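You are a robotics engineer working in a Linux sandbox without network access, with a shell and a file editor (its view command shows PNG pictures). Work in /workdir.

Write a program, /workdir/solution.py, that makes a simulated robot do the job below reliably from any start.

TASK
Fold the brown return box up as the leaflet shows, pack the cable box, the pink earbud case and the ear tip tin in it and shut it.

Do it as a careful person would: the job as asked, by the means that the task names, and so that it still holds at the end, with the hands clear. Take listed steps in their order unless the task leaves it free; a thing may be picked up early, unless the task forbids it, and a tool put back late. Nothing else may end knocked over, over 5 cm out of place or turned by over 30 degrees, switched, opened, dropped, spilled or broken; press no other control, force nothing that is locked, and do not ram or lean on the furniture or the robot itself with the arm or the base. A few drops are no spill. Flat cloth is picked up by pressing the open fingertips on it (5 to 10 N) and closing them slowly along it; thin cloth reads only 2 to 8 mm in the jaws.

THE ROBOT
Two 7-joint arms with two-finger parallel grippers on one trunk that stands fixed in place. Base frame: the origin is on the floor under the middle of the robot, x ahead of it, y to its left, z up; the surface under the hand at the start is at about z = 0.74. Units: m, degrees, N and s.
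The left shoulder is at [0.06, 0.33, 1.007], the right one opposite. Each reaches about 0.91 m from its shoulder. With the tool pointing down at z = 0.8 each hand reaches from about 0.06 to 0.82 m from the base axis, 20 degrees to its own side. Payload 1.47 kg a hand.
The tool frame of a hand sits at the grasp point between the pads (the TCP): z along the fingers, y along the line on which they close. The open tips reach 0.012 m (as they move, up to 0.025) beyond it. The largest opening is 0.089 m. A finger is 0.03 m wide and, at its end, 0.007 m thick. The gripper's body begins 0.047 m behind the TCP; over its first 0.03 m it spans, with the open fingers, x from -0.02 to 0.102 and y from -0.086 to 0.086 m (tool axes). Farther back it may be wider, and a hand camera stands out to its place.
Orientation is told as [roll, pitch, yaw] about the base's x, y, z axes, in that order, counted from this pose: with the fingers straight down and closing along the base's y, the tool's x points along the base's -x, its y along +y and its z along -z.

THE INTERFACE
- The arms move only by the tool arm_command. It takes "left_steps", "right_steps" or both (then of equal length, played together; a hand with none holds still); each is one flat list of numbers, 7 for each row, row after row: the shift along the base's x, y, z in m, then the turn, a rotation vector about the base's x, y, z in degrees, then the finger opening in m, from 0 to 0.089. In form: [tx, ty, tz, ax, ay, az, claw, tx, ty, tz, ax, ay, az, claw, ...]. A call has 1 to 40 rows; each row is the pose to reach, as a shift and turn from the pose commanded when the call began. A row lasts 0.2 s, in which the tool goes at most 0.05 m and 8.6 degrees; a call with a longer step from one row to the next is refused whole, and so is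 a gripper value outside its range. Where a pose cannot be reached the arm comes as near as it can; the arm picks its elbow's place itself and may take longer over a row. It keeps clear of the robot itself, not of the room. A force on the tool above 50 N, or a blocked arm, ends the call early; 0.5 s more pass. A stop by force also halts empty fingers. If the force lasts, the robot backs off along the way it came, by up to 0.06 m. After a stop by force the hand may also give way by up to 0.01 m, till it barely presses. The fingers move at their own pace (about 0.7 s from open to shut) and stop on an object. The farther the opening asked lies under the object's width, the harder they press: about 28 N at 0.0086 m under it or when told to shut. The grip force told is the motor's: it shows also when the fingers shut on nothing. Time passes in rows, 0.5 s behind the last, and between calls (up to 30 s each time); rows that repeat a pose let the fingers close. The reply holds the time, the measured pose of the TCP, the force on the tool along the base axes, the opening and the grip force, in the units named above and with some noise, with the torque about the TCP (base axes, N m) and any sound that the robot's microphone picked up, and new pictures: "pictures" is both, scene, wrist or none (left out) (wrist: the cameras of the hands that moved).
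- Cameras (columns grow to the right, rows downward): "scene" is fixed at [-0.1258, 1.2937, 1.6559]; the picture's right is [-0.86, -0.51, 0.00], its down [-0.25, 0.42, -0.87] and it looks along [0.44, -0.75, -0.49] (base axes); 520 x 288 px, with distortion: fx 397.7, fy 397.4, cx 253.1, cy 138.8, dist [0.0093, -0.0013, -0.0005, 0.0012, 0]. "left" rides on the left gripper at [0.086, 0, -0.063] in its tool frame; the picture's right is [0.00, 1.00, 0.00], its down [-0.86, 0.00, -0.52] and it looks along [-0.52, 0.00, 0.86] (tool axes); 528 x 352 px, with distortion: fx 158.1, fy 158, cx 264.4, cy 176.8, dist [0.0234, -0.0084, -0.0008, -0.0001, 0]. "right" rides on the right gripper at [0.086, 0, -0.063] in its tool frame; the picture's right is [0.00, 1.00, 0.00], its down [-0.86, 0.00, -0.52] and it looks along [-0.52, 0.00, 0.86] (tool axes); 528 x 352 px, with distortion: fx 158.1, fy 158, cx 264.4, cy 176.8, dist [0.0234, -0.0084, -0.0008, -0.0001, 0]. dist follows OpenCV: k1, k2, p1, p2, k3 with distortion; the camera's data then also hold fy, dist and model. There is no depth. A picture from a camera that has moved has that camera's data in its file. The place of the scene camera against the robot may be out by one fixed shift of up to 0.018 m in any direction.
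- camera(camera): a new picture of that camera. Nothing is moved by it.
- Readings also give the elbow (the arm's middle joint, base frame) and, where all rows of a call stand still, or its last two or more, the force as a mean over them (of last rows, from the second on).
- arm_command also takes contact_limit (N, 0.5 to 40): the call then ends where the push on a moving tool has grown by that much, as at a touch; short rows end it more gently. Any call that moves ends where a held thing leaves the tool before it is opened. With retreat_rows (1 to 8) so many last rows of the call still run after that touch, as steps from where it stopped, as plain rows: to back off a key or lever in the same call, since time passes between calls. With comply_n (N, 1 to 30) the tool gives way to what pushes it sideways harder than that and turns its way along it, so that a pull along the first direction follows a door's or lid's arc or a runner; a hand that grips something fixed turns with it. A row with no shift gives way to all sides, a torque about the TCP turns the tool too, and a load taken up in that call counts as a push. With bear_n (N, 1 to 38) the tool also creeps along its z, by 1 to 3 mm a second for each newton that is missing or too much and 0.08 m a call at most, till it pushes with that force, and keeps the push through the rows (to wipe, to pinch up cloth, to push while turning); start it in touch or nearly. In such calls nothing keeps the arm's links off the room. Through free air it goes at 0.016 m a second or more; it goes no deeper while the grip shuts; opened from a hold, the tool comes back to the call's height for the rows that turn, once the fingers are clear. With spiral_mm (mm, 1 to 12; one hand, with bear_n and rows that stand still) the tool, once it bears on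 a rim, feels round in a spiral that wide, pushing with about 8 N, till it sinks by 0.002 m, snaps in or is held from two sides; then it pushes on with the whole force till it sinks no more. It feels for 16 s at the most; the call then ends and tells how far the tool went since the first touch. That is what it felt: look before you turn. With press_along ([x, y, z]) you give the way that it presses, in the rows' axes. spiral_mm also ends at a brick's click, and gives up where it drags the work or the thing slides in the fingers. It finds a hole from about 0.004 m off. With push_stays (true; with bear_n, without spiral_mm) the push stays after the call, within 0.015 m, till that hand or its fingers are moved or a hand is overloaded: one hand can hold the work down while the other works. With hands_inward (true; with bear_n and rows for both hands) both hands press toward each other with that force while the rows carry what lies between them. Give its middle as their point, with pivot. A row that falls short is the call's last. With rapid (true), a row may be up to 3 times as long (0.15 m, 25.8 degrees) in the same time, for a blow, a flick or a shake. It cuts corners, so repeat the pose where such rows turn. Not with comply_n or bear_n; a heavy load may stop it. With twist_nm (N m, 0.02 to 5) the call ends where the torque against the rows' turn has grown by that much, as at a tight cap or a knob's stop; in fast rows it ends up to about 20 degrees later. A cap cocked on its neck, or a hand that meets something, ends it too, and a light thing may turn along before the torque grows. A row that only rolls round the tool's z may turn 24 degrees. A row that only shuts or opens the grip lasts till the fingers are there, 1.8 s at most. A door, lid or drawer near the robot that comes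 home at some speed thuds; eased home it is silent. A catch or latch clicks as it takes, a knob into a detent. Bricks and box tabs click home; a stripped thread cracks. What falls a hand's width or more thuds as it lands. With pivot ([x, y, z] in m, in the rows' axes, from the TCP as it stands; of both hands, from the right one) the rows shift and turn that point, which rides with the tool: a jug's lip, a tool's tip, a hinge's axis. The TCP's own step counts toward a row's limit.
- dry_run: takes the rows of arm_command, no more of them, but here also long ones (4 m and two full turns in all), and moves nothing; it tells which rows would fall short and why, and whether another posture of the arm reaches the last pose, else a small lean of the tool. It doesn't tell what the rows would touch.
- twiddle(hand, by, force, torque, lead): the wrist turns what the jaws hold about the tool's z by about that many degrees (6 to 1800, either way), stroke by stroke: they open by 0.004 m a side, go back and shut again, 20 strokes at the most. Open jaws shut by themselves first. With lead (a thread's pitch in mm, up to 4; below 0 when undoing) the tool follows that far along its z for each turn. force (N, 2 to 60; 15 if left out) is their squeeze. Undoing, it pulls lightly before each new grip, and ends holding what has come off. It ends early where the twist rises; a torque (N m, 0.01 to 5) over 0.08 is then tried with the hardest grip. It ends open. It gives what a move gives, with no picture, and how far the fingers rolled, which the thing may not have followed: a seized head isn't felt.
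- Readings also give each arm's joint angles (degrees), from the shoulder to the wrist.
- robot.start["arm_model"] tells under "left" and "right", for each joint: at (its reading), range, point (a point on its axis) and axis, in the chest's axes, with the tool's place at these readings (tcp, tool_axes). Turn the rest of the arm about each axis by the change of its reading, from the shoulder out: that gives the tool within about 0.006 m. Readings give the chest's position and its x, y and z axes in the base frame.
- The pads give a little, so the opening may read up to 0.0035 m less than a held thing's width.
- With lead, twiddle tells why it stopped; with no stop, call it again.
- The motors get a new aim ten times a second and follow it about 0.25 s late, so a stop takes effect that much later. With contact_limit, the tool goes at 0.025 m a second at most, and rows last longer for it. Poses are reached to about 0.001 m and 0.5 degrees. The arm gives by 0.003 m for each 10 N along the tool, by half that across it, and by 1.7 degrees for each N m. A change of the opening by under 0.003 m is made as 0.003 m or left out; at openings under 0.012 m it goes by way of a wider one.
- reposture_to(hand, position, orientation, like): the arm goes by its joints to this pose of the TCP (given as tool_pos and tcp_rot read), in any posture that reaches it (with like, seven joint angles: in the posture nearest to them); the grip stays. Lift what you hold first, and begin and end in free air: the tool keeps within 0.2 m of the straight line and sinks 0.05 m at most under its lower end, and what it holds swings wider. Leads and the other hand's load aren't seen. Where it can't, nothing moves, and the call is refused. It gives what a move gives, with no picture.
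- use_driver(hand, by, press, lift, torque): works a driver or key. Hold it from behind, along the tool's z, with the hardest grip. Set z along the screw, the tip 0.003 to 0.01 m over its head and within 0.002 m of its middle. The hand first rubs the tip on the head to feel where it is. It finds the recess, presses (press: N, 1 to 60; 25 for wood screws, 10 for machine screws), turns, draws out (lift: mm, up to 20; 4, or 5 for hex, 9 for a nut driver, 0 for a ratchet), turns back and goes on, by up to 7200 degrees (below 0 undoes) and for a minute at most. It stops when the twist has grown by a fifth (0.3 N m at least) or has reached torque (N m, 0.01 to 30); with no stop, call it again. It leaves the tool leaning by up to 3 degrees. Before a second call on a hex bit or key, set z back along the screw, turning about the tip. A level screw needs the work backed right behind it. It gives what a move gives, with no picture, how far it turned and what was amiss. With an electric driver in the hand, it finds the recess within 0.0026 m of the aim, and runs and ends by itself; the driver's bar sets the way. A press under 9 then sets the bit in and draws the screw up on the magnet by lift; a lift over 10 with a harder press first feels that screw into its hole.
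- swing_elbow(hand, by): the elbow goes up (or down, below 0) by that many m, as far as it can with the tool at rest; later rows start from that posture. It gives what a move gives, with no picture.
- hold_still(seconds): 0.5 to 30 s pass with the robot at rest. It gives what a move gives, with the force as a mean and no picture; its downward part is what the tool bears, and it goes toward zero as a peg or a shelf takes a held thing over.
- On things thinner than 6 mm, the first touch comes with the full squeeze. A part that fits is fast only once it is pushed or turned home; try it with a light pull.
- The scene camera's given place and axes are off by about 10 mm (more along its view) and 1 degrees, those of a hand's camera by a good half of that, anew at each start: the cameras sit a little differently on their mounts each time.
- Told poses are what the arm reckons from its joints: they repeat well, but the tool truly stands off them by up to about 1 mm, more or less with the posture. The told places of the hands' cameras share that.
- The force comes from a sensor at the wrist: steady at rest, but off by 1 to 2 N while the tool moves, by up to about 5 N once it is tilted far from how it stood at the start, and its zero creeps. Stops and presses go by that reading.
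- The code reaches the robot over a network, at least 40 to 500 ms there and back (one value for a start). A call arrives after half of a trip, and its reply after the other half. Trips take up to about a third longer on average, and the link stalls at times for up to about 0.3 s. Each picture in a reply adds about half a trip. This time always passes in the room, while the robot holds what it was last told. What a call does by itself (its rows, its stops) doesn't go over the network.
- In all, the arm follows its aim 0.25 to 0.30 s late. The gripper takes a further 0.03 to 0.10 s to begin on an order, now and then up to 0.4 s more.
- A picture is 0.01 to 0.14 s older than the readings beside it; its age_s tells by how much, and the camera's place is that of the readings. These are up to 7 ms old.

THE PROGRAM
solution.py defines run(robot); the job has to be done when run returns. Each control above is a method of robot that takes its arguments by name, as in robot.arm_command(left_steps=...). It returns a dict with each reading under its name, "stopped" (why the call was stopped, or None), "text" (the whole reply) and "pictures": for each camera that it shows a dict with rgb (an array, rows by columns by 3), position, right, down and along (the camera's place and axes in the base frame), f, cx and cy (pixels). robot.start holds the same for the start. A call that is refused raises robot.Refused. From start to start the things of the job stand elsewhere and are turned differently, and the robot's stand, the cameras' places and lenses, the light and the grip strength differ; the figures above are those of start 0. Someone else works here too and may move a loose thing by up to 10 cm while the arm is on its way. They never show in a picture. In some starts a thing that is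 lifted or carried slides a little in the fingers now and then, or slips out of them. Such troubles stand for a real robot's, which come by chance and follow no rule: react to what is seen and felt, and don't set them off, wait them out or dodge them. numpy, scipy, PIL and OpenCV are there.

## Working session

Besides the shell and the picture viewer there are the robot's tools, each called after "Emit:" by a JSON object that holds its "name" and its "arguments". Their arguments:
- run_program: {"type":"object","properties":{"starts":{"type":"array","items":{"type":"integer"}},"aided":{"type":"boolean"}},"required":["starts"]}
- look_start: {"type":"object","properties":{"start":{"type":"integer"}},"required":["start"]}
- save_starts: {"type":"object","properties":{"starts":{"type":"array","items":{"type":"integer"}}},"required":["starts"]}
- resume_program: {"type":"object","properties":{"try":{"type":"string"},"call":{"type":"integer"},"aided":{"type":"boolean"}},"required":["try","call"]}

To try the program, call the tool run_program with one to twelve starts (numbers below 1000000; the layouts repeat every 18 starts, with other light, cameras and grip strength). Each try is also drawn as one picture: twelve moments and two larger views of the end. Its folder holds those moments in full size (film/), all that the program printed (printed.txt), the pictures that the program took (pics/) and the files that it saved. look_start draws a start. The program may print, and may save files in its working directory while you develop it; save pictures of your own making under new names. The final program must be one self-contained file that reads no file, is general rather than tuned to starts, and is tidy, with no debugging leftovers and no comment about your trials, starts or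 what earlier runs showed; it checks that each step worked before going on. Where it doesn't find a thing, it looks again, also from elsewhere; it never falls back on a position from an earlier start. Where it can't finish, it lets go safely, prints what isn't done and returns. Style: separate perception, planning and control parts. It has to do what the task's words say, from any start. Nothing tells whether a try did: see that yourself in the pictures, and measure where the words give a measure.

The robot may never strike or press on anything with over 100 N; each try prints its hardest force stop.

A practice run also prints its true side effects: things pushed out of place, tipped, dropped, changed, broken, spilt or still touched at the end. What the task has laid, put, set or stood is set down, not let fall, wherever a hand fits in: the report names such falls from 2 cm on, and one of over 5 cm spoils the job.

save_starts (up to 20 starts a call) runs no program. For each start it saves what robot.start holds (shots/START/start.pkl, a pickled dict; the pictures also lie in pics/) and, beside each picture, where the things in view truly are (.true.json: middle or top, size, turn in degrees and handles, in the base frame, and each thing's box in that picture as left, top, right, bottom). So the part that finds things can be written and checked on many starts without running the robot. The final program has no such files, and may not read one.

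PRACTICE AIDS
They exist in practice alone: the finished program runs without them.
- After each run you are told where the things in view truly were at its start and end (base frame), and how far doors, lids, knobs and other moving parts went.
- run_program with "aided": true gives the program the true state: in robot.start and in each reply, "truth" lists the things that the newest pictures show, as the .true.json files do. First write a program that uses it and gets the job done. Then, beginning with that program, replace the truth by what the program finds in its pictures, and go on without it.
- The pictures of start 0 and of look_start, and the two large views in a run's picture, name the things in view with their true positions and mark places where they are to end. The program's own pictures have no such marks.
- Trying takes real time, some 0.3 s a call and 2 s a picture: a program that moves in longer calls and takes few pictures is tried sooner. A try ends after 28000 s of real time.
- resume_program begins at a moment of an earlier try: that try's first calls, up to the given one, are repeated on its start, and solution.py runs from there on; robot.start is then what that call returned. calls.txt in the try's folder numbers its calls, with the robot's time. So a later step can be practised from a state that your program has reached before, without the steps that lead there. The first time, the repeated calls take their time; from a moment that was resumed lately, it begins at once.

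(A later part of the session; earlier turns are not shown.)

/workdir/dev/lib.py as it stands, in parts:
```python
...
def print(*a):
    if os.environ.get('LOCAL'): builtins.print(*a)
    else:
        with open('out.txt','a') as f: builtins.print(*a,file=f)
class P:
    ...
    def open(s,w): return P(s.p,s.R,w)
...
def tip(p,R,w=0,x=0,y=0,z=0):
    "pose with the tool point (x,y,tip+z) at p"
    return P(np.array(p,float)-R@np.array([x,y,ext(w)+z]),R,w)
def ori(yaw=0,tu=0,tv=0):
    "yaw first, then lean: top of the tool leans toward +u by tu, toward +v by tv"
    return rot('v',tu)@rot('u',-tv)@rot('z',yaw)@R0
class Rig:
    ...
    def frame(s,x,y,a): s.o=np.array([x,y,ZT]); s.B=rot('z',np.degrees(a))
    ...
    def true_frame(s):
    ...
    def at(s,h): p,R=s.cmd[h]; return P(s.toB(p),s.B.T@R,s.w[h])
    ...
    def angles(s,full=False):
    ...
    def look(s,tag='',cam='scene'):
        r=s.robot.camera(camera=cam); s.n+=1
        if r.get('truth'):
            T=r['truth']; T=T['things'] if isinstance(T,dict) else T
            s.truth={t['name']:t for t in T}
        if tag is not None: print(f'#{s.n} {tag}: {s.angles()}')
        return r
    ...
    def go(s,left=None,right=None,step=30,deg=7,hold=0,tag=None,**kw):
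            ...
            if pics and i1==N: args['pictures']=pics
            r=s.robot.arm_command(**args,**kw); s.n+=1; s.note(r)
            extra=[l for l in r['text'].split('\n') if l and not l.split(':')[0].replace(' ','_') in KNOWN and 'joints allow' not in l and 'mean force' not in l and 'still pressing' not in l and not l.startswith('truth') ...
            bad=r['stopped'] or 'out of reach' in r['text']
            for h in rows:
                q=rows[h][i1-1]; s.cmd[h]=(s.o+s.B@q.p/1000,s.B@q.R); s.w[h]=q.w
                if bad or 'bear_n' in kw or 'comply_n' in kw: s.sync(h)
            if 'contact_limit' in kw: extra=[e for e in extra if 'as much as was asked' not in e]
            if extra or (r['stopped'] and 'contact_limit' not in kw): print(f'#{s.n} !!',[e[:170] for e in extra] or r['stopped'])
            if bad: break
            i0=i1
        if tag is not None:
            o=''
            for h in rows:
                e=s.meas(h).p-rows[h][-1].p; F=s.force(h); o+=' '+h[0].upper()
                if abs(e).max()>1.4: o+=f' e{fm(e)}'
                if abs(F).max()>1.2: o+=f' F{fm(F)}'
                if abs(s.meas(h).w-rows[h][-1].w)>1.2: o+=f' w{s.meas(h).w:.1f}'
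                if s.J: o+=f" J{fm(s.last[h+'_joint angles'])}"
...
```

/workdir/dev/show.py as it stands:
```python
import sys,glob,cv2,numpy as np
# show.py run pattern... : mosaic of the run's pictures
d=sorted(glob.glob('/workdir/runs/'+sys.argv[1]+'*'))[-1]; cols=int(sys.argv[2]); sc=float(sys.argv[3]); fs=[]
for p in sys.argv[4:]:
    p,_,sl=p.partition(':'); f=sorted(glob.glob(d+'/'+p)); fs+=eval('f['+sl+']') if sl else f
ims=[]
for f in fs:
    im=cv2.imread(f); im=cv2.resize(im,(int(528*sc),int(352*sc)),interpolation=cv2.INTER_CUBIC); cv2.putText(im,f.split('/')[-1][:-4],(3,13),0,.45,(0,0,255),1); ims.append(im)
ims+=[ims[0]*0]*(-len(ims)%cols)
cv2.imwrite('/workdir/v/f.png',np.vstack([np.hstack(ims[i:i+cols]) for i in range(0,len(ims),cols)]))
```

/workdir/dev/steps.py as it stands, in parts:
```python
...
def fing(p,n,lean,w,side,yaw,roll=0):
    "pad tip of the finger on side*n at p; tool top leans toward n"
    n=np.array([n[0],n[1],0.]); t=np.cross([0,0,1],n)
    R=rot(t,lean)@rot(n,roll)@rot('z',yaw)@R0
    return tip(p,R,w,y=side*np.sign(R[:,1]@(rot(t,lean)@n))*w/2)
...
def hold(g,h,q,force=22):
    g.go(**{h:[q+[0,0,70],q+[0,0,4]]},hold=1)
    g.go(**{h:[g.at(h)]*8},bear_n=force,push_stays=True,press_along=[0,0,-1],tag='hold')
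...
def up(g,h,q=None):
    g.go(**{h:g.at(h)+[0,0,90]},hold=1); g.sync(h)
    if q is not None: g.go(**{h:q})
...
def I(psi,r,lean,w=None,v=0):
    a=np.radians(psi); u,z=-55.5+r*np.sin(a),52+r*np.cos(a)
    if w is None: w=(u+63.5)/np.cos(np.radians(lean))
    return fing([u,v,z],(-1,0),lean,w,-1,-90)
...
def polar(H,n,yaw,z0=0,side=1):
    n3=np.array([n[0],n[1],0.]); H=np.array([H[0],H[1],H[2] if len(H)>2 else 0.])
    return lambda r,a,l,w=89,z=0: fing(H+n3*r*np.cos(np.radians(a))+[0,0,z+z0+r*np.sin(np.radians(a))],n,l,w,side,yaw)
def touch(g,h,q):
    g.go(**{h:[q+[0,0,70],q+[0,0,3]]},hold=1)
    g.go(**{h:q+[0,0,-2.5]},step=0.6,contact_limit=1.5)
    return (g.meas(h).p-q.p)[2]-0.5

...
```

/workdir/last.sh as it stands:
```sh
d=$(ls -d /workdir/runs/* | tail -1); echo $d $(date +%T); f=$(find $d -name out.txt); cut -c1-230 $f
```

View /workdir/v/f.png

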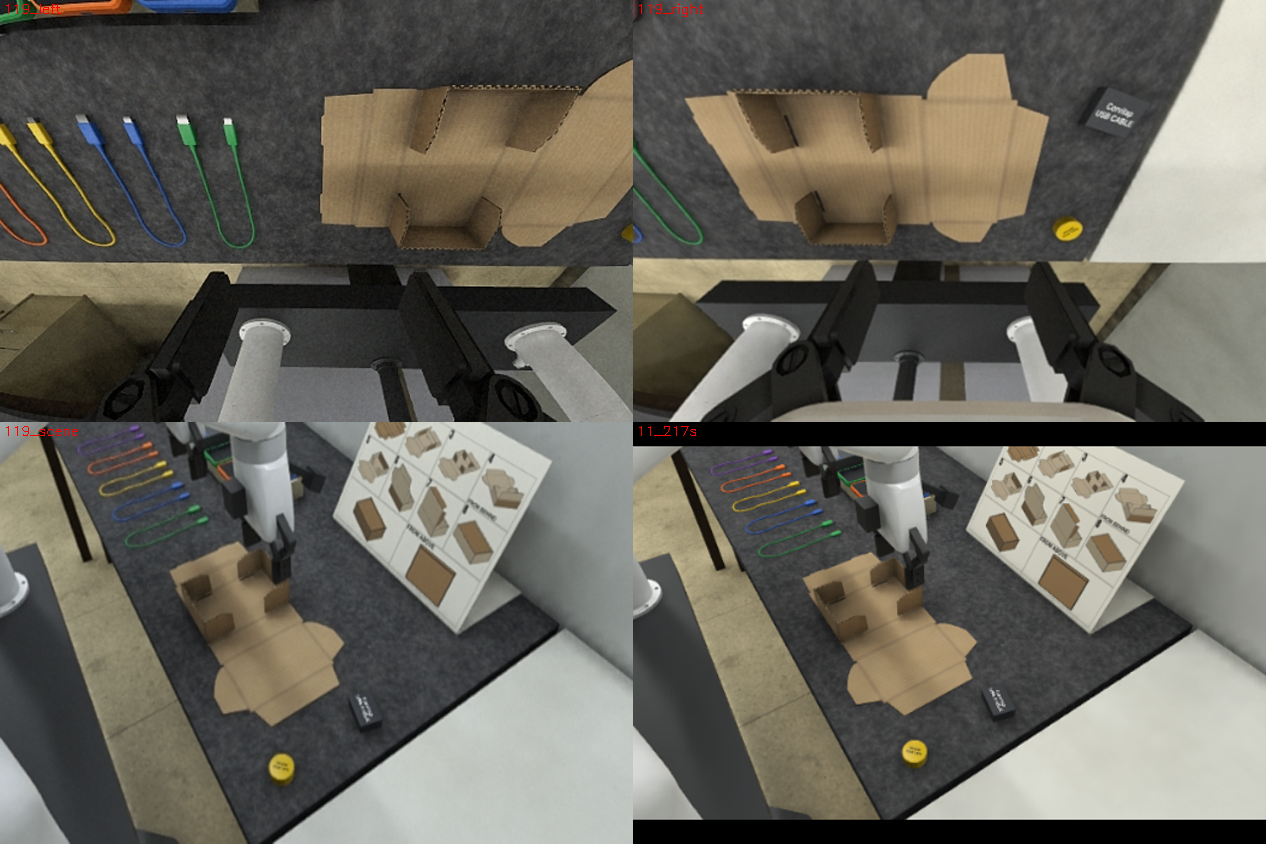

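```bash
cd /workdir; cat >> dev/steps.py <<'EOF'

def front(g,T='wrist'):
    h='left'; L=53.3; n=(-1,0)
    hold(g,'right',tip([25,0,0],ori(-90,30,0),y=0),26)
    z0=touch(g,h,polar((-111.5,0),n,-90)(L+6,0,2.5)); pad=polar((-111.5,0),n,-90,z0)
    g.go(left=[pad(L+2,0,2.5),pad(L-6.5,0,2.5)],step=1.5,hold=2,tag=f'in z0={z0:.1f}')
    g.go(left=[pad(L-6.5,a,2.5+a*.2) for a in (5,10,15,20,25,30,36,42,46)],step=3,hold=1,tag=f'curl',pictures=T)
    g.go(left=[pad(L-6.5,32,14),pad(L+4,22,18),pad(L+8,0,22,z=4)],step=6,hold=2,tag='off',pictures=T)
    pad=polar((-61.5,0),n,-90,z0)
    for r,a,l,w in ((98.5,2,22,89),(98,10,22,89),(97,20,22,89),(96,32,22,89),(94,45,22,89),(85,52,22,70),(70,55,22,55),(52,60,22,50),(43,75,18,50),(42,90,10,50)):
        g.go(left=pad(r,a,l,w),step=4,hold=1,tag=f'arc{a}',pictures=T)
    g.go(left=[pad(43,70,15,60),pad(55,45,22,80),pad(70,35,22,89),pad(70,35,22,89,z=75)],step=8,hold=1,tag='rel',pictures=T)
def over(g,T='wrist'):
    n=(-1,0); C=lambda u,z,l,w=0: fing([u,0,z],n,l,w,-1,-90)
    g.go(left=[C(-125,115,22),C(-125,70,22)],hold=1,tag='pre',pictures=T)
    for u,z in ((-95,74),(-75,82),(-55,85),(-42,83)): g.go(left=C(u,z,22),step=5,hold=1,tag=f'C{u}',pictures=T)
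    for psi,r,l,w in ((40,37,22,20),(50,37,22,55),(75,38,22,55),(100,38,20,None),(125,37,14,None),(150,36,6,None),(170,36,2,None)):
        g.go(left=I(psi,r,l,w),step=4,hold=1,tag=f'{psi}',pictures=T)
    g.go(left=tip([-58,0,16],ori(-90),4),hold=3,tag='pinch',pictures=T)
    g.go(left=tip([-58,0,16],ori(-90),25),hold=3,tag='open',pictures=T)
EOF
cat > solution.py <<'EOF'
import sys; sys.path.insert(0,'/workdir/dev')
from steps import *
def run(robot):
    g=Rig(robot); g.frame(*g.true_frame()); g.angles()
    front(g); over(g); up(g,'left'); up(g,'right'); g.look('end')
EOF
```

```text
(no output)
```

Emit:
{"name": "resume_program", "arguments": {"try": "024_start12", "call": 92, "aided": true}}

```text
start 12: the program ran to its end; ended at 286 s after 35 calls; force stops 0; side effects: none; picture: runs/025_start12/film.png
truly, at the start (base frame, m): brown return box middle [0.469, -0.068, 0.741], turned -62.0 degrees; cable box middle [0.553, -0.308, 0.749], turned -105.0 degrees; brown return box inside top [0.471, -0.067, 0.743], turned -62.0 degrees; pink earbud case middle [0.41, 0.196, 0.751], turned 74.0 degrees; ear tip tin middle [0.385, -0.311, 0.748], turned -47.0 degrees; brown return box left side middle [0.415, 0.035, 0.741], turned to 0.0 degrees (shut 90.0, open 0.0); brown return box left front ear middle [0.337, -0.006, 0.741], turned to -0.0 degrees (shut 90.0, open 0.0); brown return box left back ear middle [0.491, 0.076, 0.741], turned to 0.0 degrees (shut 90.0, open 0.0); brown return box right front ear middle [0.446, -0.212, 0.741], turned to -0.0 degrees (shut 90.0, open 0.0); brown return box inner wall middle [0.343, -0.135, 0.741], turned to -0.0 degrees (shut 90.0, open 0.0); brown return box wall top middle [0.367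, -0.122, 0.741], turned to -0.0 degrees (shut 90.0, open 0.0); brown return box front wall middle [0.392, -0.108, 0.741], turned to -0.0 degrees (shut 90.0, open 0.0); brown return box right side middle [0.524, -0.171, 0.741], turned to 0.0 degrees (shut 90.0, open 0.0); brown return box back wall middle [0.546, -0.027, 0.741], turned to -0.0 degrees (shut 90.0, open 0.0); brown return box left lid wing middle [0.571, 0.105, 0.741], turned to 0.0 degrees (shut 90.0, open 0.0); brown return box lid middle [0.618, 0.011, 0.741], turned to -0.0 degrees (shut 90.0, open 0.0)
truly, at the end (base frame, m): brown return box middle [0.482, 0.03, 0.741], turned -180.0 degrees; cable box middle [0.553, -0.308, 0.749], turned -105.0 degrees; brown return box inside top [0.482, 0.028, 0.743], turned -180.0 degrees; pink earbud case middle [0.66, 0.221, 0.751], turned 74.0 degrees; ear tip tin middle [0.385, -0.311, 0.748], turned -47.0 degrees; brown return box right back ear middle [0.417, -0.028, 0.768], turned to 90.3 degrees (shut 90.0, open 0.0); brown return box left back ear middle [0.546, -0.028, 0.767], turned to 91.2 degrees (shut 90.0, open 0.0); brown return box inner wall middle [0.482, 0.157, 0.789], turned to 9.3 degrees (shut 90.0, open 0.0); brown return box back wall middle [0.482, -0.057, 0.742], turned to 0.0 degrees (shut 90.0, open 0.0); brown return box wall top middle [0.482, 0.136, 0.77], turned to 1.5 degrees (shut 90.0, open 0.0); brown return box front wall middle [0.482, 0.112, 0.755], turned to 32.6 degrees (shut 90.0, open 0.0); brown return box right front ear middle [0.419, 0.088, 0.768], turned to 90.1 degrees (shut 90.0, open 0.0); brown return box left front ear middle [0.545, 0.087, 0.767], turned to 90.7 degrees (shut 90.0, open 0.0); brown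 return box right side middle [0.389, 0.03, 0.767], turned to 87.4 degrees (shut 90.0, open 0.0); brown return box left side middle [0.574, 0.03, 0.767], turned to 88.2 degrees (shut 90.0, open 0.0); brown return box lid middle [0.482, -0.139, 0.742], turned to -0.0 degrees (shut 90.0, open 0.0)
truly, parts that move: brown return box left side turns from 90 (shut) to 0 (open) degrees: 0 at the start, 0 to 88.7 on the way, 88.2 at the end; brown return box left front ear turns from 90 (shut) to 0 (open) degrees: -0 at the start, -0 to 91.8 on the way, 90.7 at the end; brown return box left back ear turns from 90 (shut) to 0 (open) degrees: 0 at the start, 0 to 91.9 on the way, 91.2 at the end; brown return box right front ear turns from 90 (shut) to 0 (open) degrees: -0 at the start, -0 to 90.5 on the way, 90.1 at the end; brown return box inner wall turns from 90 (shut) to 0 (open) degrees: -0 at the start, -0 to 29.2 on the way, 9.3 at the end; brown return box wall top turns from 90 (shut) to 0 (open) degrees: -0 at the start, -0 to 16.5 on the way, 1.5 at the end; brown return box front wall turns from 90 (shut) to 0 (open) degrees: -0 at the start, -0.1 to 90.4 on the way, 32.6 at the end; brown return box right side turns from 90 (shut) to 0 (open) degrees: 0 at the start, 0 to 87.8 on the way, 87.4 at the end
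```

```bash
/workdir/last.sh
```

```text
/workdir/runs/025_start12 10:05:00
#2 hold: R F(7,-10,25) 
#5 in z0=-0.2: L e(-8,1,0) F(-12,0,1) 
#6 curl: L e(-7,1,2) F(-12,-2,6) LS=88 RS=88 WT=16 IW=29 |box (-1,2,1,0,0)
#7 off: L WT=4 IW=11
#8 arc2: L F(-2,1,0) 
#9 arc10: L FW=6 WT=6 IW=14
#10 arc20: L F(-1,-1,-1) FW=12 WT=9 IW=17
#11 arc32: L F(-1,-1,-1) FW=20 WT=12 IW=20
#12 arc45: L F(-2,0,0) FW=30 WT=13 IW=23
#13 arc52: L F(-3,0,1) FW=39
#14 arc55: L e(-1,1,1) F(-4,1,1) FW=48 WT=11 IW=18
#15 arc60: L F(-3,0,0) FW=60 WT=5 IW=11
#16 arc75: L F(-3,0,1) FW=76
#17 arc90: L F(-3,1,0) FW=90
#18 rel: L FW=44
#19 pre: L e(-4,2,3) F(-6,-1,6) FW=28 WT=12 IW=24
#20 C-95: L FW=33 WT=2 IW=9
#21 C-75: L 
#22 C-55: L 
#23 C-42: L 
#24 40: L 
#25 50: L 
#26 75: L 
#27 100: L w49.6 
#28 125: L 
#29 150: L 
#30 170: L 
#31 pinch: L w2.7 
#32 open: L 
#35 end: 
```

```bash
cd /workdir; python3 - <<'EOF'
s=open('dev/steps.py').read()
s=s.replace("""[C(-125,115,22),C(-125,70,22)]""","""[C(-155,115,35),C(-155,60,35)]""").replace("for u,z in ((-95,74),(-75,82),(-55,85),(-42,83)): g.go(left=C(u,z,22)","for u,z,l in ((-120,60,35),(-95,72,32),(-75,82,28),(-55,85,24),(-42,83,22)): g.go(left=C(u,z,l)")
open('dev/steps.py','w').write(s)
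EOF
cat > solution.py <<'EOF'
import sys; sys.path.insert(0,'/workdir/dev')
from steps import *
def run(robot):
    g=Rig(robot); g.frame(*g.true_frame()); g.angles()
    over(g); up(g,'left'); up(g,'right'); g.look('end')
EOF
```

```text
(no output)
```

Emit:
{"name": "resume_program", "arguments": {"try": "025_start12", "call": 110, "aided": true}}

```text
start 12: the program ran to its end; ended at 290 s after 18 calls; force stops 0; side effects: none; picture: runs/026_start12/film.png
truly, at the start (base frame, m): brown return box middle [0.469, -0.068, 0.741], turned -62.0 degrees; cable box middle [0.553, -0.308, 0.749], turned -105.0 degrees; brown return box inside top [0.471, -0.067, 0.743], turned -62.0 degrees; pink earbud case middle [0.41, 0.196, 0.751], turned 74.0 degrees; ear tip tin middle [0.385, -0.311, 0.748], turned -47.0 degrees; brown return box left side middle [0.415, 0.035, 0.741], turned to 0.0 degrees (shut 90.0, open 0.0); brown return box left front ear middle [0.337, -0.006, 0.741], turned to -0.0 degrees (shut 90.0, open 0.0); brown return box left back ear middle [0.491, 0.076, 0.741], turned to 0.0 degrees (shut 90.0, open 0.0); brown return box right front ear middle [0.446, -0.212, 0.741], turned to -0.0 degrees (shut 90.0, open 0.0); brown return box inner wall middle [0.343, -0.135, 0.741], turned to -0.0 degrees (shut 90.0, open 0.0); brown return box wall top middle [0.367, -0.122, 0.741], turned to -0.0 degrees (shut 90.0, open 0.0); brown return box front wall middle [0.392, -0.108, 0.741], turned to -0.0 degrees (shut 90.0, open 0.0); brown return box right side middle [0.524, -0.171, 0.741], turned to 0.0 degrees (shut 90.0, open 0.0); brown return box back wall middle [0.546, -0.027, 0.741], turned to -0.0 degrees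 (shut 90.0, open 0.0); brown return box left lid wing middle [0.571, 0.105, 0.741], turned to 0.0 degrees (shut 90.0, open 0.0); brown return box lid middle [0.618, 0.011, 0.741], turned to -0.0 degrees (shut 90.0, open 0.0)
truly, at the end (base frame, m): brown return box middle [0.482, 0.03, 0.741], turned -180.0 degrees; cable box middle [0.553, -0.308, 0.749], turned -105.0 degrees; brown return box inside top [0.482, 0.028, 0.743], turned -180.0 degrees; pink earbud case middle [0.66, 0.221, 0.751], turned 74.0 degrees; ear tip tin middle [0.385, -0.311, 0.748], turned -47.0 degrees; brown return box inner wall middle [0.482, 0.101, 0.803], turned to 33.6 degrees (shut 90.0, open 0.0); brown return box wall top middle [0.482, 0.121, 0.784], turned to 56.2 degrees (shut 90.0, open 0.0); brown return box right back ear middle [0.418, -0.028, 0.768], turned to 90.3 degrees (shut 90.0, open 0.0); brown return box left back ear middle [0.546, -0.028, 0.767], turned to 91.2 degrees (shut 90.0, open 0.0); brown return box back wall middle [0.482, -0.057, 0.742], turned to 0.1 degrees (shut 90.0, open 0.0); brown return box front wall middle [0.482, 0.107, 0.761], turned to 52.0 degrees (shut 90.0, open 0.0); brown return box right front ear middle [0.419, 0.088, 0.768], turned to 89.3 degrees (shut 90.0, open 0.0); brown return box right side middle [0.389, 0.03, 0.767], turned to 87.5 degrees (shut 90.0, open 0.0); brown return box left front ear middle [0.545, 0.088, 0.767], turned to 89.3 degrees (shut 90.0, open 0.0); brown return box left side middle [0.574, 0.03, 0.767], turned to 88.7 degrees (shut 90.0, open 0.0); brown return box lid middle [0.482, -0.139, 0.742], turned to -0.1 degrees (shut 90.0, open 0.0)
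truly, parts that move: brown return box left side turns from 90 (shut) to 0 (open) degrees: 0 at the start, 0 to 90 on the way, 88.7 at the end; brown return box left front ear turns from 90 (shut) to 0 (open) degrees: -0 at the start, -0 to 90.7 on the way, 89.3 at the end; brown return box left back ear turns from 90 (shut) to 0 (open) degrees: 0 at the start, 0 to 91.3 on the way, 91.2 at the end; brown return box right front ear turns from 90 (shut) to 0 (open) degrees: -0 at the start, -0 to 90.6 on the way, 89.3 at the end; brown return box inner wall turns from 90 (shut) to 0 (open) degrees: -0 at the start, -0 to 62.3 on the way, 33.6 at the end; brown return box wall top turns from 90 (shut) to 0 (open) degrees: -0 at the start, -0 to 97.5 on the way, 56.2 at the end; brown return box front wall turns from 90 (shut) to 0 (open) degrees: -0 at the start, -0.1 to 90.6 on the way, 52 at the end; brown return box right side turns from 90 (shut) to 0 (open) degrees: 0 at the start, 0 to 90 on the way, 87.5 at the end
```

```bash
/workdir/last.sh
```

```text
/workdir/runs/026_start12 10:08:18
#1 pre: L 
#2 C-120: L FW=50
#3 C-95: L FW=68
#4 C-75: L FW=80 WT=6 IW=13
#5 C-55: L FW=90 IW=14
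#6 C-42: L e(-2,0,0) F(-4,1,0) WT=15 IW=24
#7 40: L e(1,0,2) F(-2,0,4) WT=19 IW=28
#8 50: L e(1,1,3) F(-1,0,4) WT=21
#9 75: L e(0,1,2) F(-1,1,3) WT=43 IW=32
#10 100: L e(0,1,3) F(-2,0,5) w49.6 WT=68
#11 !! ['stopped in row 4 (left hand): the held thing left the tool; the commanded pose is now the measured one']
#11 125: L e(1,1,3) F(-1,1,1) RS=90 WT=92 IW=28
#12 !! ['stopped in row 4 (left hand): the held thing left the tool; the commanded pose is now the measured one']
#12 150: L e(0,1,4) F(1,2,0) LS=90 WT=97 IW=50
#13 170: L e(3,1,6) F(1,-1,11) w20.4 IW=60
#14 pinch: L e(4,1,7) F(2,-2,11) w20.1 
#15 open: L e(2,0,2) F(3,1,3) FW=89 IW=62
#18 end: RS=88 LF=89 FW=52 WT=56 IW=34
```

```bash
cd /workdir; python3 dev/show.py 026 2 1.6 'pics/*left.png:-3:-1' 'film/*:-3:-1'
```

```text
(no output)
```

View /workdir/v/f.png

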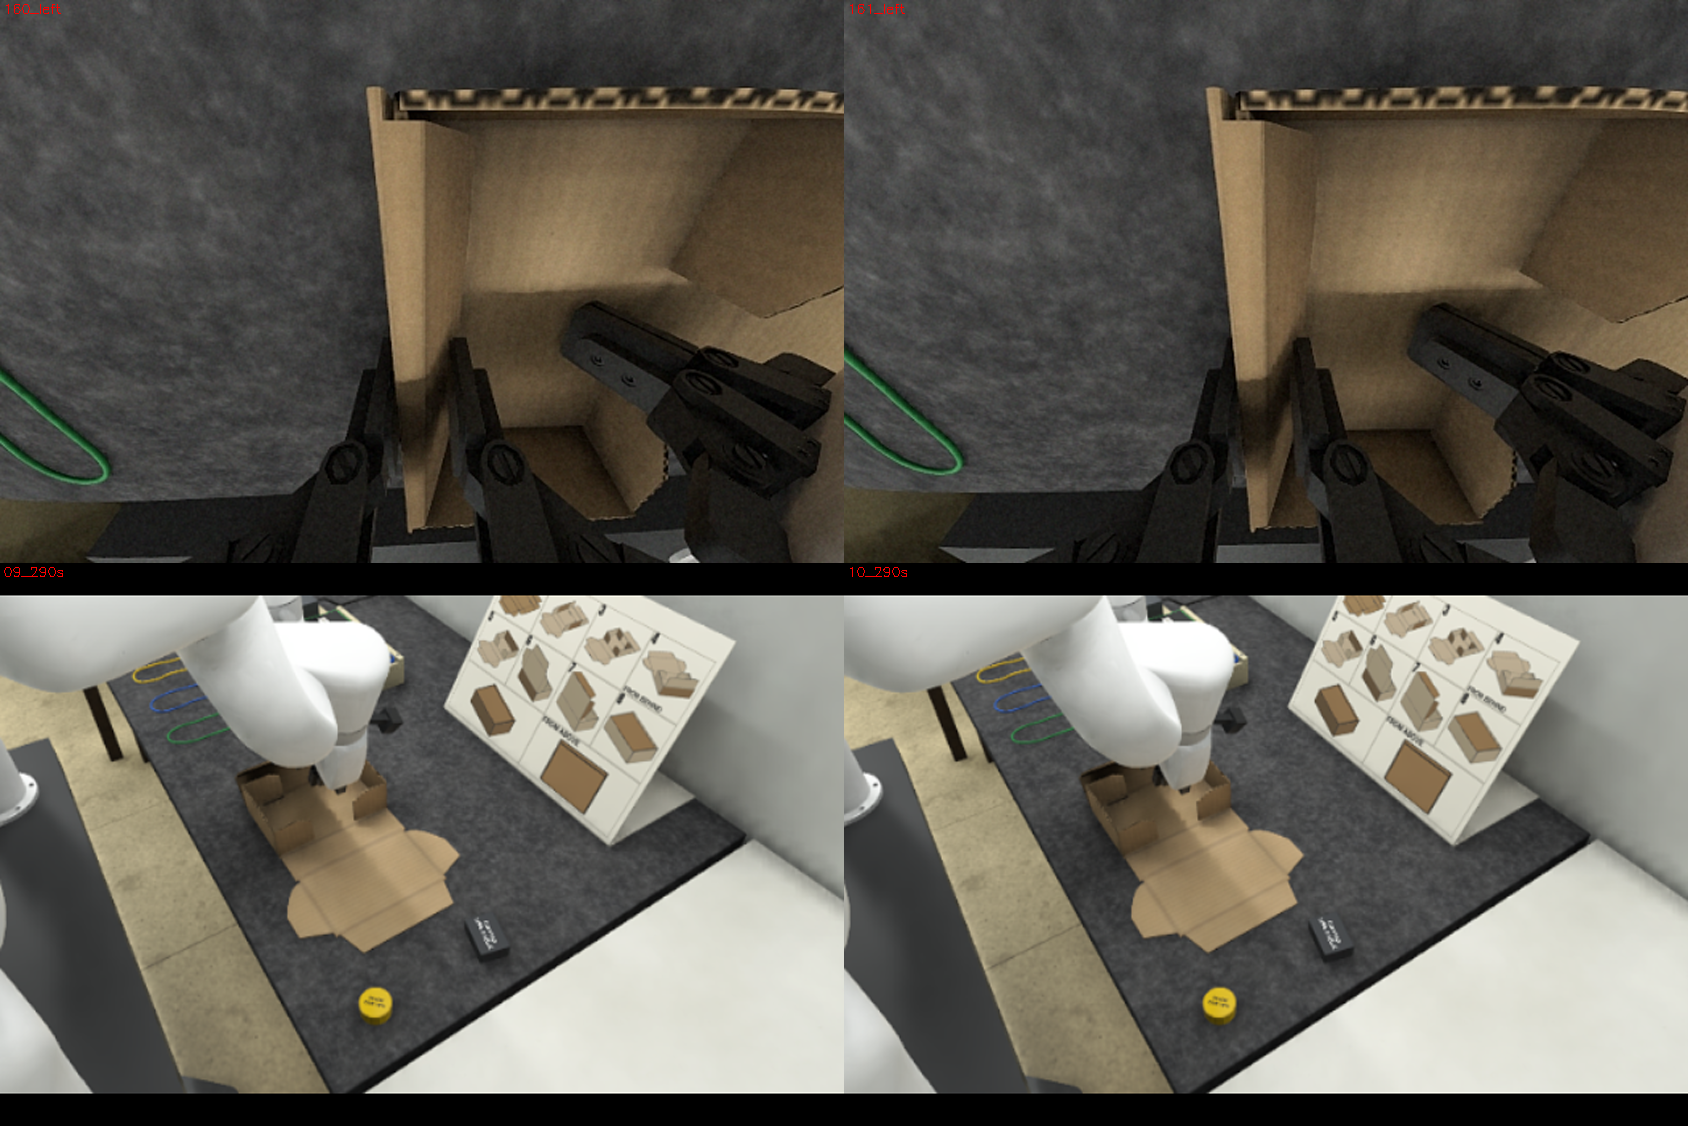

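```bash
cd /workdir; python3 - <<'EOF'
s=open('dev/lib.py').read()
s=s.replace("""            if bad: break
""","""            if r['stopped'] and 'held thing left' in r['text']:
                import re; i0+=max(1,int(re.search(r'stopped in row (\\d+)',r['text']).group(1))-1); bad=False
                if i0>=N: i0=N-1
                continue
            if bad: break
""")
s=s.replace("print(f'#{s.n} !!',[e[:170] for e in extra] or r['stopped'])","print(f'#{s.n} !!',[e.replace('; the commanded pose is now the measured one','')[:170] for e in extra] or r['stopped'])")
open('dev/lib.py','w').write(s)
EOF
cat > solution.py <<'EOF'
import sys; sys.path.insert(0,'/workdir/dev')
from steps import *
def run(robot):
    g=Rig(robot); g.frame(*g.true_frame()); g.angles(); T='wrist'
    n=(-1,0); C=lambda u,z,l,w=0: fing([u,0,z],n,l,w,-1,-90)
    g.go(left=[C(-155,115,35),C(-155,60,35)])
    g.go(left=[C(u,z,l) for u,z,l in ((-120,60,35),(-95,72,32),(-75,82,28),(-55,85,24),(-42,83,22))]+[I(40,37,22,20),I(50,38,22,55),I(75,40,22,55),I(100,41,20)],step=6,hold=1,tag='100',pictures=T)
    for psi,r,l,w in ((125,41,14,None),(140,41,8,None),(152,41,4,None)):
        g.go(left=I(psi,r,l,w),step=4,hold=1,tag=f'{psi}',pictures=T)
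    for w,z in ((22,15),(18,15),(14,16),(10,17),(4,18),(0,20),(0,17),(0,12)):
        g.go(left=fing([-63.5,0,z],n,0,max(w,9),1,-90).open(w),hold=2,tag=f'w{w} z{z}',pictures=T)
    g.go(left=tip([-58,0,16],ori(-90),30),hold=3,tag='open',pictures=T)
    up(g,'left'); up(g,'right'); g.look('end')
EOF
```

```text
(no output)
```

Emit:
{"name": "resume_program", "arguments": {"try": "025_start12", "call": 110, "aided": true}}

```text
start 12: the program ran to its end; ended at 292 s after 19 calls; force stops 0; side effects: none; picture: runs/027_start12/film.png
truly, at the start (base frame, m): brown return box middle [0.469, -0.068, 0.741], turned -62.0 degrees; cable box middle [0.553, -0.308, 0.749], turned -105.0 degrees; brown return box inside top [0.471, -0.067, 0.743], turned -62.0 degrees; pink earbud case middle [0.41, 0.196, 0.751], turned 74.0 degrees; ear tip tin middle [0.385, -0.311, 0.748], turned -47.0 degrees; brown return box left side middle [0.415, 0.035, 0.741], turned to 0.0 degrees (shut 90.0, open 0.0); brown return box left front ear middle [0.337, -0.006, 0.741], turned to -0.0 degrees (shut 90.0, open 0.0); brown return box left back ear middle [0.491, 0.076, 0.741], turned to 0.0 degrees (shut 90.0, open 0.0); brown return box right front ear middle [0.446, -0.212, 0.741], turned to -0.0 degrees (shut 90.0, open 0.0); brown return box inner wall middle [0.343, -0.135, 0.741], turned to -0.0 degrees (shut 90.0, open 0.0); brown return box wall top middle [0.367, -0.122, 0.741], turned to -0.0 degrees (shut 90.0, open 0.0); brown return box front wall middle [0.392, -0.108, 0.741], turned to -0.0 degrees (shut 90.0, open 0.0); brown return box right side middle [0.524, -0.171, 0.741], turned to 0.0 degrees (shut 90.0, open 0.0); brown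 return box back wall middle [0.546, -0.027, 0.741], turned to -0.0 degrees (shut 90.0, open 0.0); brown return box left lid wing middle [0.571, 0.105, 0.741], turned to 0.0 degrees (shut 90.0, open 0.0); brown return box lid middle [0.618, 0.011, 0.741], turned to -0.0 degrees (shut 90.0, open 0.0)
truly, at the end (base frame, m): brown return box middle [0.482, 0.03, 0.741], turned -180.0 degrees; cable box middle [0.553, -0.308, 0.749], turned -105.0 degrees; brown return box inside top [0.482, 0.029, 0.743], turned -180.0 degrees; pink earbud case middle [0.66, 0.221, 0.751], turned 74.0 degrees; ear tip tin middle [0.385, -0.311, 0.748], turned -47.0 degrees; brown return box inner wall middle [0.482, 0.097, 0.796], turned to 51.0 degrees (shut 90.0, open 0.0); brown return box wall top middle [0.482, 0.122, 0.784], turned to 57.0 degrees (shut 90.0, open 0.0); brown return box right back ear middle [0.418, -0.028, 0.768], turned to 90.3 degrees (shut 90.0, open 0.0); brown return box left back ear middle [0.546, -0.027, 0.767], turned to 91.2 degrees (shut 90.0, open 0.0); brown return box back wall middle [0.482, -0.056, 0.742], turned to 0.1 degrees (shut 90.0, open 0.0); brown return box front wall middle [0.482, 0.108, 0.761], turned to 52.1 degrees (shut 90.0, open 0.0); brown return box right front ear middle [0.418, 0.089, 0.768], turned to 89.0 degrees (shut 90.0, open 0.0); brown return box left front ear middle [0.545, 0.089, 0.767], turned to 89.1 degrees (shut 90.0, open 0.0); brown return box right side middle [0.389, 0.03, 0.767], turned to 87.5 degrees (shut 90.0, open 0.0); brown return box left side middle [0.574, 0.031, 0.767], turned to 88.7 degrees (shut 90.0, open 0.0); brown return box lid middle [0.483, -0.138, 0.742], turned to -0.1 degrees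 (shut 90.0, open 0.0)
truly, parts that move: brown return box left side turns from 90 (shut) to 0 (open) degrees: 0 at the start, 0 to 90.1 on the way, 88.7 at the end; brown return box left front ear turns from 90 (shut) to 0 (open) degrees: -0 at the start, -0 to 91.1 on the way, 89.1 at the end; brown return box left back ear turns from 90 (shut) to 0 (open) degrees: 0 at the start, 0 to 91.3 on the way, 91.2 at the end; brown return box right front ear turns from 90 (shut) to 0 (open) degrees: -0 at the start, -0 to 91.9 on the way, 89 at the end; brown return box inner wall turns from 90 (shut) to 0 (open) degrees: -0 at the start, -0 to 93.3 on the way, 51 at the end; brown return box wall top turns from 90 (shut) to 0 (open) degrees: -0 at the start, -0 to 98.2 on the way, 57 at the end; brown return box front wall turns from 90 (shut) to 0 (open) degrees: -0 at the start, -0 to 90.6 on the way, 52.1 at the end; brown return box right side turns from 90 (shut) to 0 (open) degrees: 0 at the start, 0 to 90.2 on the way, 87.5 at the end
```

```bash
/workdir/last.sh
```

```text
/workdir/runs/027_start12 10:11:05
#2 100: L e(1,1,2) F(-1,0,3) w53.0 RF=92 FW=91 WT=71 IW=30
#3 !! ['stopped in row 4 (left hand): the held thing left the tool']
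#4 125: L e(1,1,2) F(0,1,4) LS=90 RS=90 WT=96 IW=27
#5 !! ['stopped in row 3 (left hand): the held thing left the tool']
#6 140: L e(1,1,2) F(1,1,4) RF=90 WT=98 IW=39
#7 152: L e(0,1,3) F(-2,-1,6) w25.5 IW=54
#8 w22 z15: L e(1,1,2) F(1,0,5) w23.5 IW=59
#9 w18 z15: L e(2,1,2) F(2,1,4) w22.4 IW=61
#10 w14 z16: L e(3,1,1) F(4,3,1) w21.1 FW=89 WT=94 IW=66
#11 w10 z17: L e(5,1,1) F(7,2,0) w20.7 WT=92 IW=68
#12 w4 z18: L e(4,1,0) F(6,4,0) w18.7 WT=85 IW=80
#13 w0 z20: L e(2,1,-2) F(6,4,-3) w16.3 WT=78 IW=90
#14 w0 z17: L e(2,1,1) F(4,2,2) w16.0 IW=92
#15 w0 z12: L e(2,1,6) F(1,-3,11) w15.6 WT=76
#16 open: L F(2,1,0) IW=84
#19 end: RS=88 LF=89 FW=52 WT=57 IW=51
```

```bash
cd /workdir; python3 - <<'EOF'
s=open('solution.py').read()
s=s.replace("((22,15),(18,15),(14,16),(10,17),(4,18),(0,20),(0,17),(0,12))","((31,12),(31,5),(24,5),(18,6),(10,7),(0,8),(0,10),(0,7))")
open('solution.py','w').write(s)
s=open('dev/lib.py').read()
s=s.replace("if extra or (r['stopped'] and 'contact_limit' not in kw): print","extra=[e for e in extra if 'held thing left' not in e]\n            if extra: print")
open('dev/lib.py','w').write(s)
EOF
```

```text
(no output)
```

Emit:
{"name": "resume_program", "arguments": {"try": "025_start12", "call": 110, "aided": true}}

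```text
start 12: the program ran to its end; ended at 289 s after 17 calls; force stops 0; side effects: none; picture: runs/028_start12/film.png
truly, at the start (base frame, m): brown return box middle [0.469, -0.068, 0.741], turned -62.0 degrees; cable box middle [0.553, -0.308, 0.749], turned -105.0 degrees; brown return box inside top [0.471, -0.067, 0.743], turned -62.0 degrees; pink earbud case middle [0.41, 0.196, 0.751], turned 74.0 degrees; ear tip tin middle [0.385, -0.311, 0.748], turned -47.0 degrees; brown return box left side middle [0.415, 0.035, 0.741], turned to 0.0 degrees (shut 90.0, open 0.0); brown return box left front ear middle [0.337, -0.006, 0.741], turned to -0.0 degrees (shut 90.0, open 0.0); brown return box left back ear middle [0.491, 0.076, 0.741], turned to 0.0 degrees (shut 90.0, open 0.0); brown return box right front ear middle [0.446, -0.212, 0.741], turned to -0.0 degrees (shut 90.0, open 0.0); brown return box inner wall middle [0.343, -0.135, 0.741], turned to -0.0 degrees (shut 90.0, open 0.0); brown return box wall top middle [0.367, -0.122, 0.741], turned to -0.0 degrees (shut 90.0, open 0.0); brown return box front wall middle [0.392, -0.108, 0.741], turned to -0.0 degrees (shut 90.0, open 0.0); brown return box right side middle [0.524, -0.171, 0.741], turned to 0.0 degrees (shut 90.0, open 0.0); brown return box back wall middle [0.546, -0.027, 0.741], turned to -0.0 degrees (shut 90.0, open 0.0); brown return box left lid wing middle [0.571, 0.105, 0.741], turned to 0.0 degrees (shut 90.0, open 0.0); brown return box lid middle [0.618, 0.011, 0.741], turned to -0.0 degrees (shut 90.0, open 0.0)
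truly, at the end (base frame, m): brown return box middle [0.482, 0.03, 0.741], turned -180.0 degrees; cable box middle [0.553, -0.308, 0.749], turned -105.0 degrees; brown return box inside top [0.482, 0.028, 0.743], turned -180.0 degrees; pink earbud case middle [0.66, 0.221, 0.751], turned 74.0 degrees; ear tip tin middle [0.385, -0.311, 0.748], turned -47.0 degrees; brown return box wall top middle [0.482, 0.088, 0.792], turned to 78.5 degrees (shut 90.0, open 0.0); brown return box right back ear middle [0.419, -0.028, 0.767], turned to 90.3 degrees (shut 90.0, open 0.0); brown return box left back ear middle [0.546, -0.028, 0.767], turned to 91.2 degrees (shut 90.0, open 0.0); brown return box inner wall middle [0.482, 0.084, 0.768], turned to 100.5 degrees (shut 90.0, open 0.0); brown return box front wall middle [0.482, 0.092, 0.767], turned to 89.6 degrees (shut 90.0, open 0.0); brown return box back wall middle [0.482, -0.057, 0.742], turned to 0.1 degrees (shut 90.0, open 0.0); brown return box right side middle [0.39, 0.03, 0.767], turned to 89.7 degrees (shut 90.0, open 0.0); brown return box left front ear middle [0.544, 0.088, 0.767], turned to 89.6 degrees (shut 90.0, open 0.0); brown return box left side middle [0.574, 0.03, 0.767], turned to 89.9 degrees (shut 90.0, open 0.0); brown return box lid middle [0.482, -0.138, 0.742], turned to -0.1 degrees (shut 90.0, open 0.0); brown return box right lid wing middle [0.377, -0.142, 0.742], turned to 0.0 degrees (shut 90.0, open 0.0)
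truly, parts that move: brown return box left side turns from 90 (shut) to 0 (open) degrees: 0 at the start, 0 to 90 on the way, 89.9 at the end; brown return box left front ear turns from 90 (shut) to 0 (open) degrees: -0 at the start, -0 to 90.8 on the way, 89.6 at the end; brown return box left back ear turns from 90 (shut) to 0 (open) degrees: 0 at the start, 0 to 91.3 on the way, 91.2 at the end; brown return box right front ear turns from 90 (shut) to 0 (open) degrees: -0 at the start, -0 to 90.5 on the way, 89.6 at the end; brown return box inner wall turns from 90 (shut) to 0 (open) degrees: -0 at the start, -0 to 108.8 on the way, 100.5 at the end; brown return box wall top turns from 90 (shut) to 0 (open) degrees: -0 at the start, -0 to 98 on the way, 78.5 at the end; brown return box front wall turns from 90 (shut) to 0 (open) degrees: -0 at the start, -0 to 90.5 on the way, 89.6 at the end; brown return box right side turns from 90 (shut) to 0 (open) degrees: 0 at the start, 0 to 90 on the way, 89.7 at the end
```

```bash
/workdir/last.sh
```

```text
/workdir/runs/028_start12 10:13:34
#2 100: L e(1,1,2) F(-1,1,3) w52.7 FW=90 WT=71 IW=29
#3 125: L e(1,1,3) F(-1,1,4) RS=90 WT=92
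#4 140: L e(1,1,5) F(-3,0,7) LS=90 WT=98 IW=37
#5 152: L e(0,1,4) F(-4,0,8) w25.8 IW=53
#6 w31 z12: L e(0,2,6) F(-6,-2,10) IW=48
#7 w31 z5: L e(-1,4,10) F(-8,-4,18) 
#8 w24 z5: L e(1,3,5) F(-2,2,8) w25.8 IW=59
#9 w18 z6: L e(3,3,5) F(1,3,6) w24.1 FW=89 WT=95 IW=65
#10 w10 z7: L e(5,3,4) F(5,5,2) w20.4 WT=84 IW=81
#11 w0 z8: L e(4,3,3) F(5,6,0) w18.7 WT=81 IW=86
#12 w0 z10: L e(0,3,1) F(0,5,1) w9.2 WT=71 IW=109
#13 w0 z7: L e(0,3,4) F(-3,3,6) w9.2 
#14 open: L WT=78 IW=101
#17 end: 
```

```bash
cd /workdir; tail -4 runs/028_start12/calls.txt
cat >> dev/steps.py <<'EOF'

def seat(g,T='wrist'):
    q=tip([-58,0,53],ori(-90),0)
    g.go(left=[q+[0,0,40],q+[0,0,4]],hold=1); g.go(left=q+[0,0,-5],step=2,hold=1,tag='seat',pictures=T); g.go(left=q+[0,0,60],tag='seated',pictures=T)
def back(g,T='wrist'):
    h='right'; n=(1,0); L=206.2
    g.go(left=tip([0,0,130],ori(0,-18,0),0)) if 0 else None
    hold(g,'left',tip([0,0,0],ori(0,-18,0)),24)
    z0=touch(g,h,polar((61.6,0),n,-90)(L+6,0,2.5)); pad=polar((61.6,0),n,-90,z0)
    g.go(right=[pad(L+2,0,2.5),pad(L-5,0,2.5)],step=1.5,hold=2,tag=f'in z0={z0:.1f}')
    for A in ((2,4,7,10,14,18),(22,26,30),(34,38)):
        g.go(right=[pad(L-5,a,2.5+a*.3) for a in A],step=7,hold=1,tag=f'arc{A}',pictures=T)
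    g.go(right=[pad(L-5,30,14),pad(L-4,22,14),pad(L+4,16,14),pad(L+10,6,20)],step=8,hold=2,tag='off',pictures=T)
    for r,a,l,w in ((L-6,6,20,89),(L-6,15,20,89),(L-7,30,20,89),(L-9,45,20,89),(L-14,60,20,60),(L-22,75,20,40),(L-28,90,20,36),(L-28,97,20,36)):
        g.go(right=[pad(r,a-7,l,w),pad(r,a,l,w)] if a>20 else pad(r,a,l,w),step=10,hold=1,tag=f'arc{a}',pictures=T)
    inn=polar((61.6,0),n,-90,z0,-1)
    for r,a,l,w in ((180,75,10,36),(180,55,0,36),(180,40,-5,45),(180,25,-8,60),(180,12,-8,60),(180,1.5,-8,60)):
        g.go(right=inn(r,a,l,w),step=12,hold=1,tag=f'lay{a}',pictures=T)
EOF
cat > solution.py <<'EOF'
import sys; sys.path.insert(0,'/workdir/dev')
from steps import *
def run(robot):
    g=Rig(robot); g.frame(*g.true_frame()); g.angles()
    g.go(right=tip([230,0,130],ori(-90),89)); seat(g); g.go(left=tip([0,0,130],ori(0,-18,0),0)); back(g)
    g.go(left=g.at('left')+[0,0,140],hold=2,tag='left up',pictures='both')
EOF
```

```text
124 285.3 s arm_command
125 286.9 s arm_command
126 288.4 s arm_command
127 288.5 s camera
```

Emit:
{"name": "resume_program", "arguments": {"try": "028_start12", "call": 126, "aided": true}}

```text
start 12: the program crashed; ended at 288 s after 0 calls; force stops 0; side effects: none; picture: runs/029_start12/film.png
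truly, at the start (base frame, m): brown return box middle [0.469, -0.068, 0.741], turned -62.0 degrees; cable box middle [0.553, -0.308, 0.749], turned -105.0 degrees; brown return box inside top [0.471, -0.067, 0.743], turned -62.0 degrees; pink earbud case middle [0.41, 0.196, 0.751], turned 74.0 degrees; ear tip tin middle [0.385, -0.311, 0.748], turned -47.0 degrees; brown return box left side middle [0.415, 0.035, 0.741], turned to 0.0 degrees (shut 90.0, open 0.0); brown return box left front ear middle [0.337, -0.006, 0.741], turned to -0.0 degrees (shut 90.0, open 0.0); brown return box left back ear middle [0.491, 0.076, 0.741], turned to 0.0 degrees (shut 90.0, open 0.0); brown return box right front ear middle [0.446, -0.212, 0.741], turned to -0.0 degrees (shut 90.0, open 0.0); brown return box inner wall middle [0.343, -0.135, 0.741], turned to -0.0 degrees (shut 90.0, open 0.0); brown return box wall top middle [0.367, -0.122, 0.741], turned to -0.0 degrees (shut 90.0, open 0.0); brown return box front wall middle [0.392, -0.108, 0.741], turned to -0.0 degrees (shut 90.0, open 0.0); brown return box right side middle [0.524, -0.171, 0.741], turned to 0.0 degrees (shut 90.0, open 0.0); brown return box back wall middle [0.546, -0.027, 0.741], turned to -0.0 degrees (shut 90.0, open 0.0); brown return box left lid wing middle [0.571, 0.105, 0.741], turned to 0.0 degrees (shut 90.0, open 0.0); brown return box lid middle [0.618, 0.011, 0.741], turned to -0.0 degrees (shut 90.0, open 0.0)
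truly, at the end (base frame, m): brown return box middle [0.482, 0.03, 0.741], turned -180.0 degrees; cable box middle [0.553, -0.308, 0.749], turned -105.0 degrees; brown return box inside top [0.482, 0.028, 0.743], turned -180.0 degrees; pink earbud case middle [0.66, 0.221, 0.751], turned 74.0 degrees; ear tip tin middle [0.385, -0.311, 0.748], turned -47.0 degrees; brown return box wall top middle [0.482, 0.088, 0.792], turned to 78.5 degrees (shut 90.0, open 0.0); brown return box right back ear middle [0.419, -0.028, 0.767], turned to 90.3 degrees (shut 90.0, open 0.0); brown return box left back ear middle [0.546, -0.028, 0.767], turned to 91.2 degrees (shut 90.0, open 0.0); brown return box inner wall middle [0.482, 0.084, 0.768], turned to 100.5 degrees (shut 90.0, open 0.0); brown return box front wall middle [0.482, 0.092, 0.767], turned to 89.6 degrees (shut 90.0, open 0.0); brown return box back wall middle [0.482, -0.057, 0.742], turned to 0.1 degrees (shut 90.0, open 0.0); brown return box right side middle [0.39, 0.03, 0.767], turned to 89.7 degrees (shut 90.0, open 0.0); brown return box left front ear middle [0.544, 0.088, 0.767], turned to 89.6 degrees (shut 90.0, open 0.0); brown return box left side middle [0.574, 0.03, 0.767], turned to 89.9 degrees (shut 90.0, open 0.0); brown return box lid middle [0.482, -0.138, 0.742], turned to -0.1 degrees (shut 90.0, open 0.0); brown return box right lid wing middle [0.377, -0.142, 0.742], turned to 0.0 degrees (shut 90.0, open 0.0)
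truly, parts that move: brown return box left side turns from 90 (shut) to 0 (open) degrees: 0 at the start, 0 to 90 on the way, 89.9 at the end; brown return box left front ear turns from 90 (shut) to 0 (open) degrees: -0 at the start, -0 to 90.8 on the way, 89.6 at the end; brown return box left back ear turns from 90 (shut) to 0 (open) degrees: 0 at the start, 0 to 91.3 on the way, 91.2 at the end; brown return box right front ear turns from 90 (shut) to 0 (open) degrees: -0 at the start, -0 to 90.5 on the way, 89.6 at the end; brown return box inner wall turns from 90 (shut) to 0 (open) degrees: -0 at the start, -0 to 108.8 on the way, 100.5 at the end; brown return box wall top turns from 90 (shut) to 0 (open) degrees: -0 at the start, -0 to 98 on the way, 78.5 at the end; brown return box front wall turns from 90 (shut) to 0 (open) degrees: -0 at the start, -0 to 90.5 on the way, 89.6 at the end; brown return box right side turns from 90 (shut) to 0 (open) degrees: 0 at the start, 0 to 90 on the way, 89.7 at the end
Traceback (most recent call last):
  File "solution.py", line 4, in run
    g=Rig(robot); g.frame(*g.true_frame()); g.angles()
                           ~~~~~~~~~~~~^^
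  File "/workdir/dev/lib.py", line 53, in true_frame
    b=s.truth['brown return box']; a=np.radians(b['yaw']+90)
      ~~~~~~~^^^^^^^^^^^^^^^^^^^^
KeyError: 'brown return box'
```

```bash
/workdir/last.sh
```

```text
/workdir/runs/029_start12 10:16:34
```

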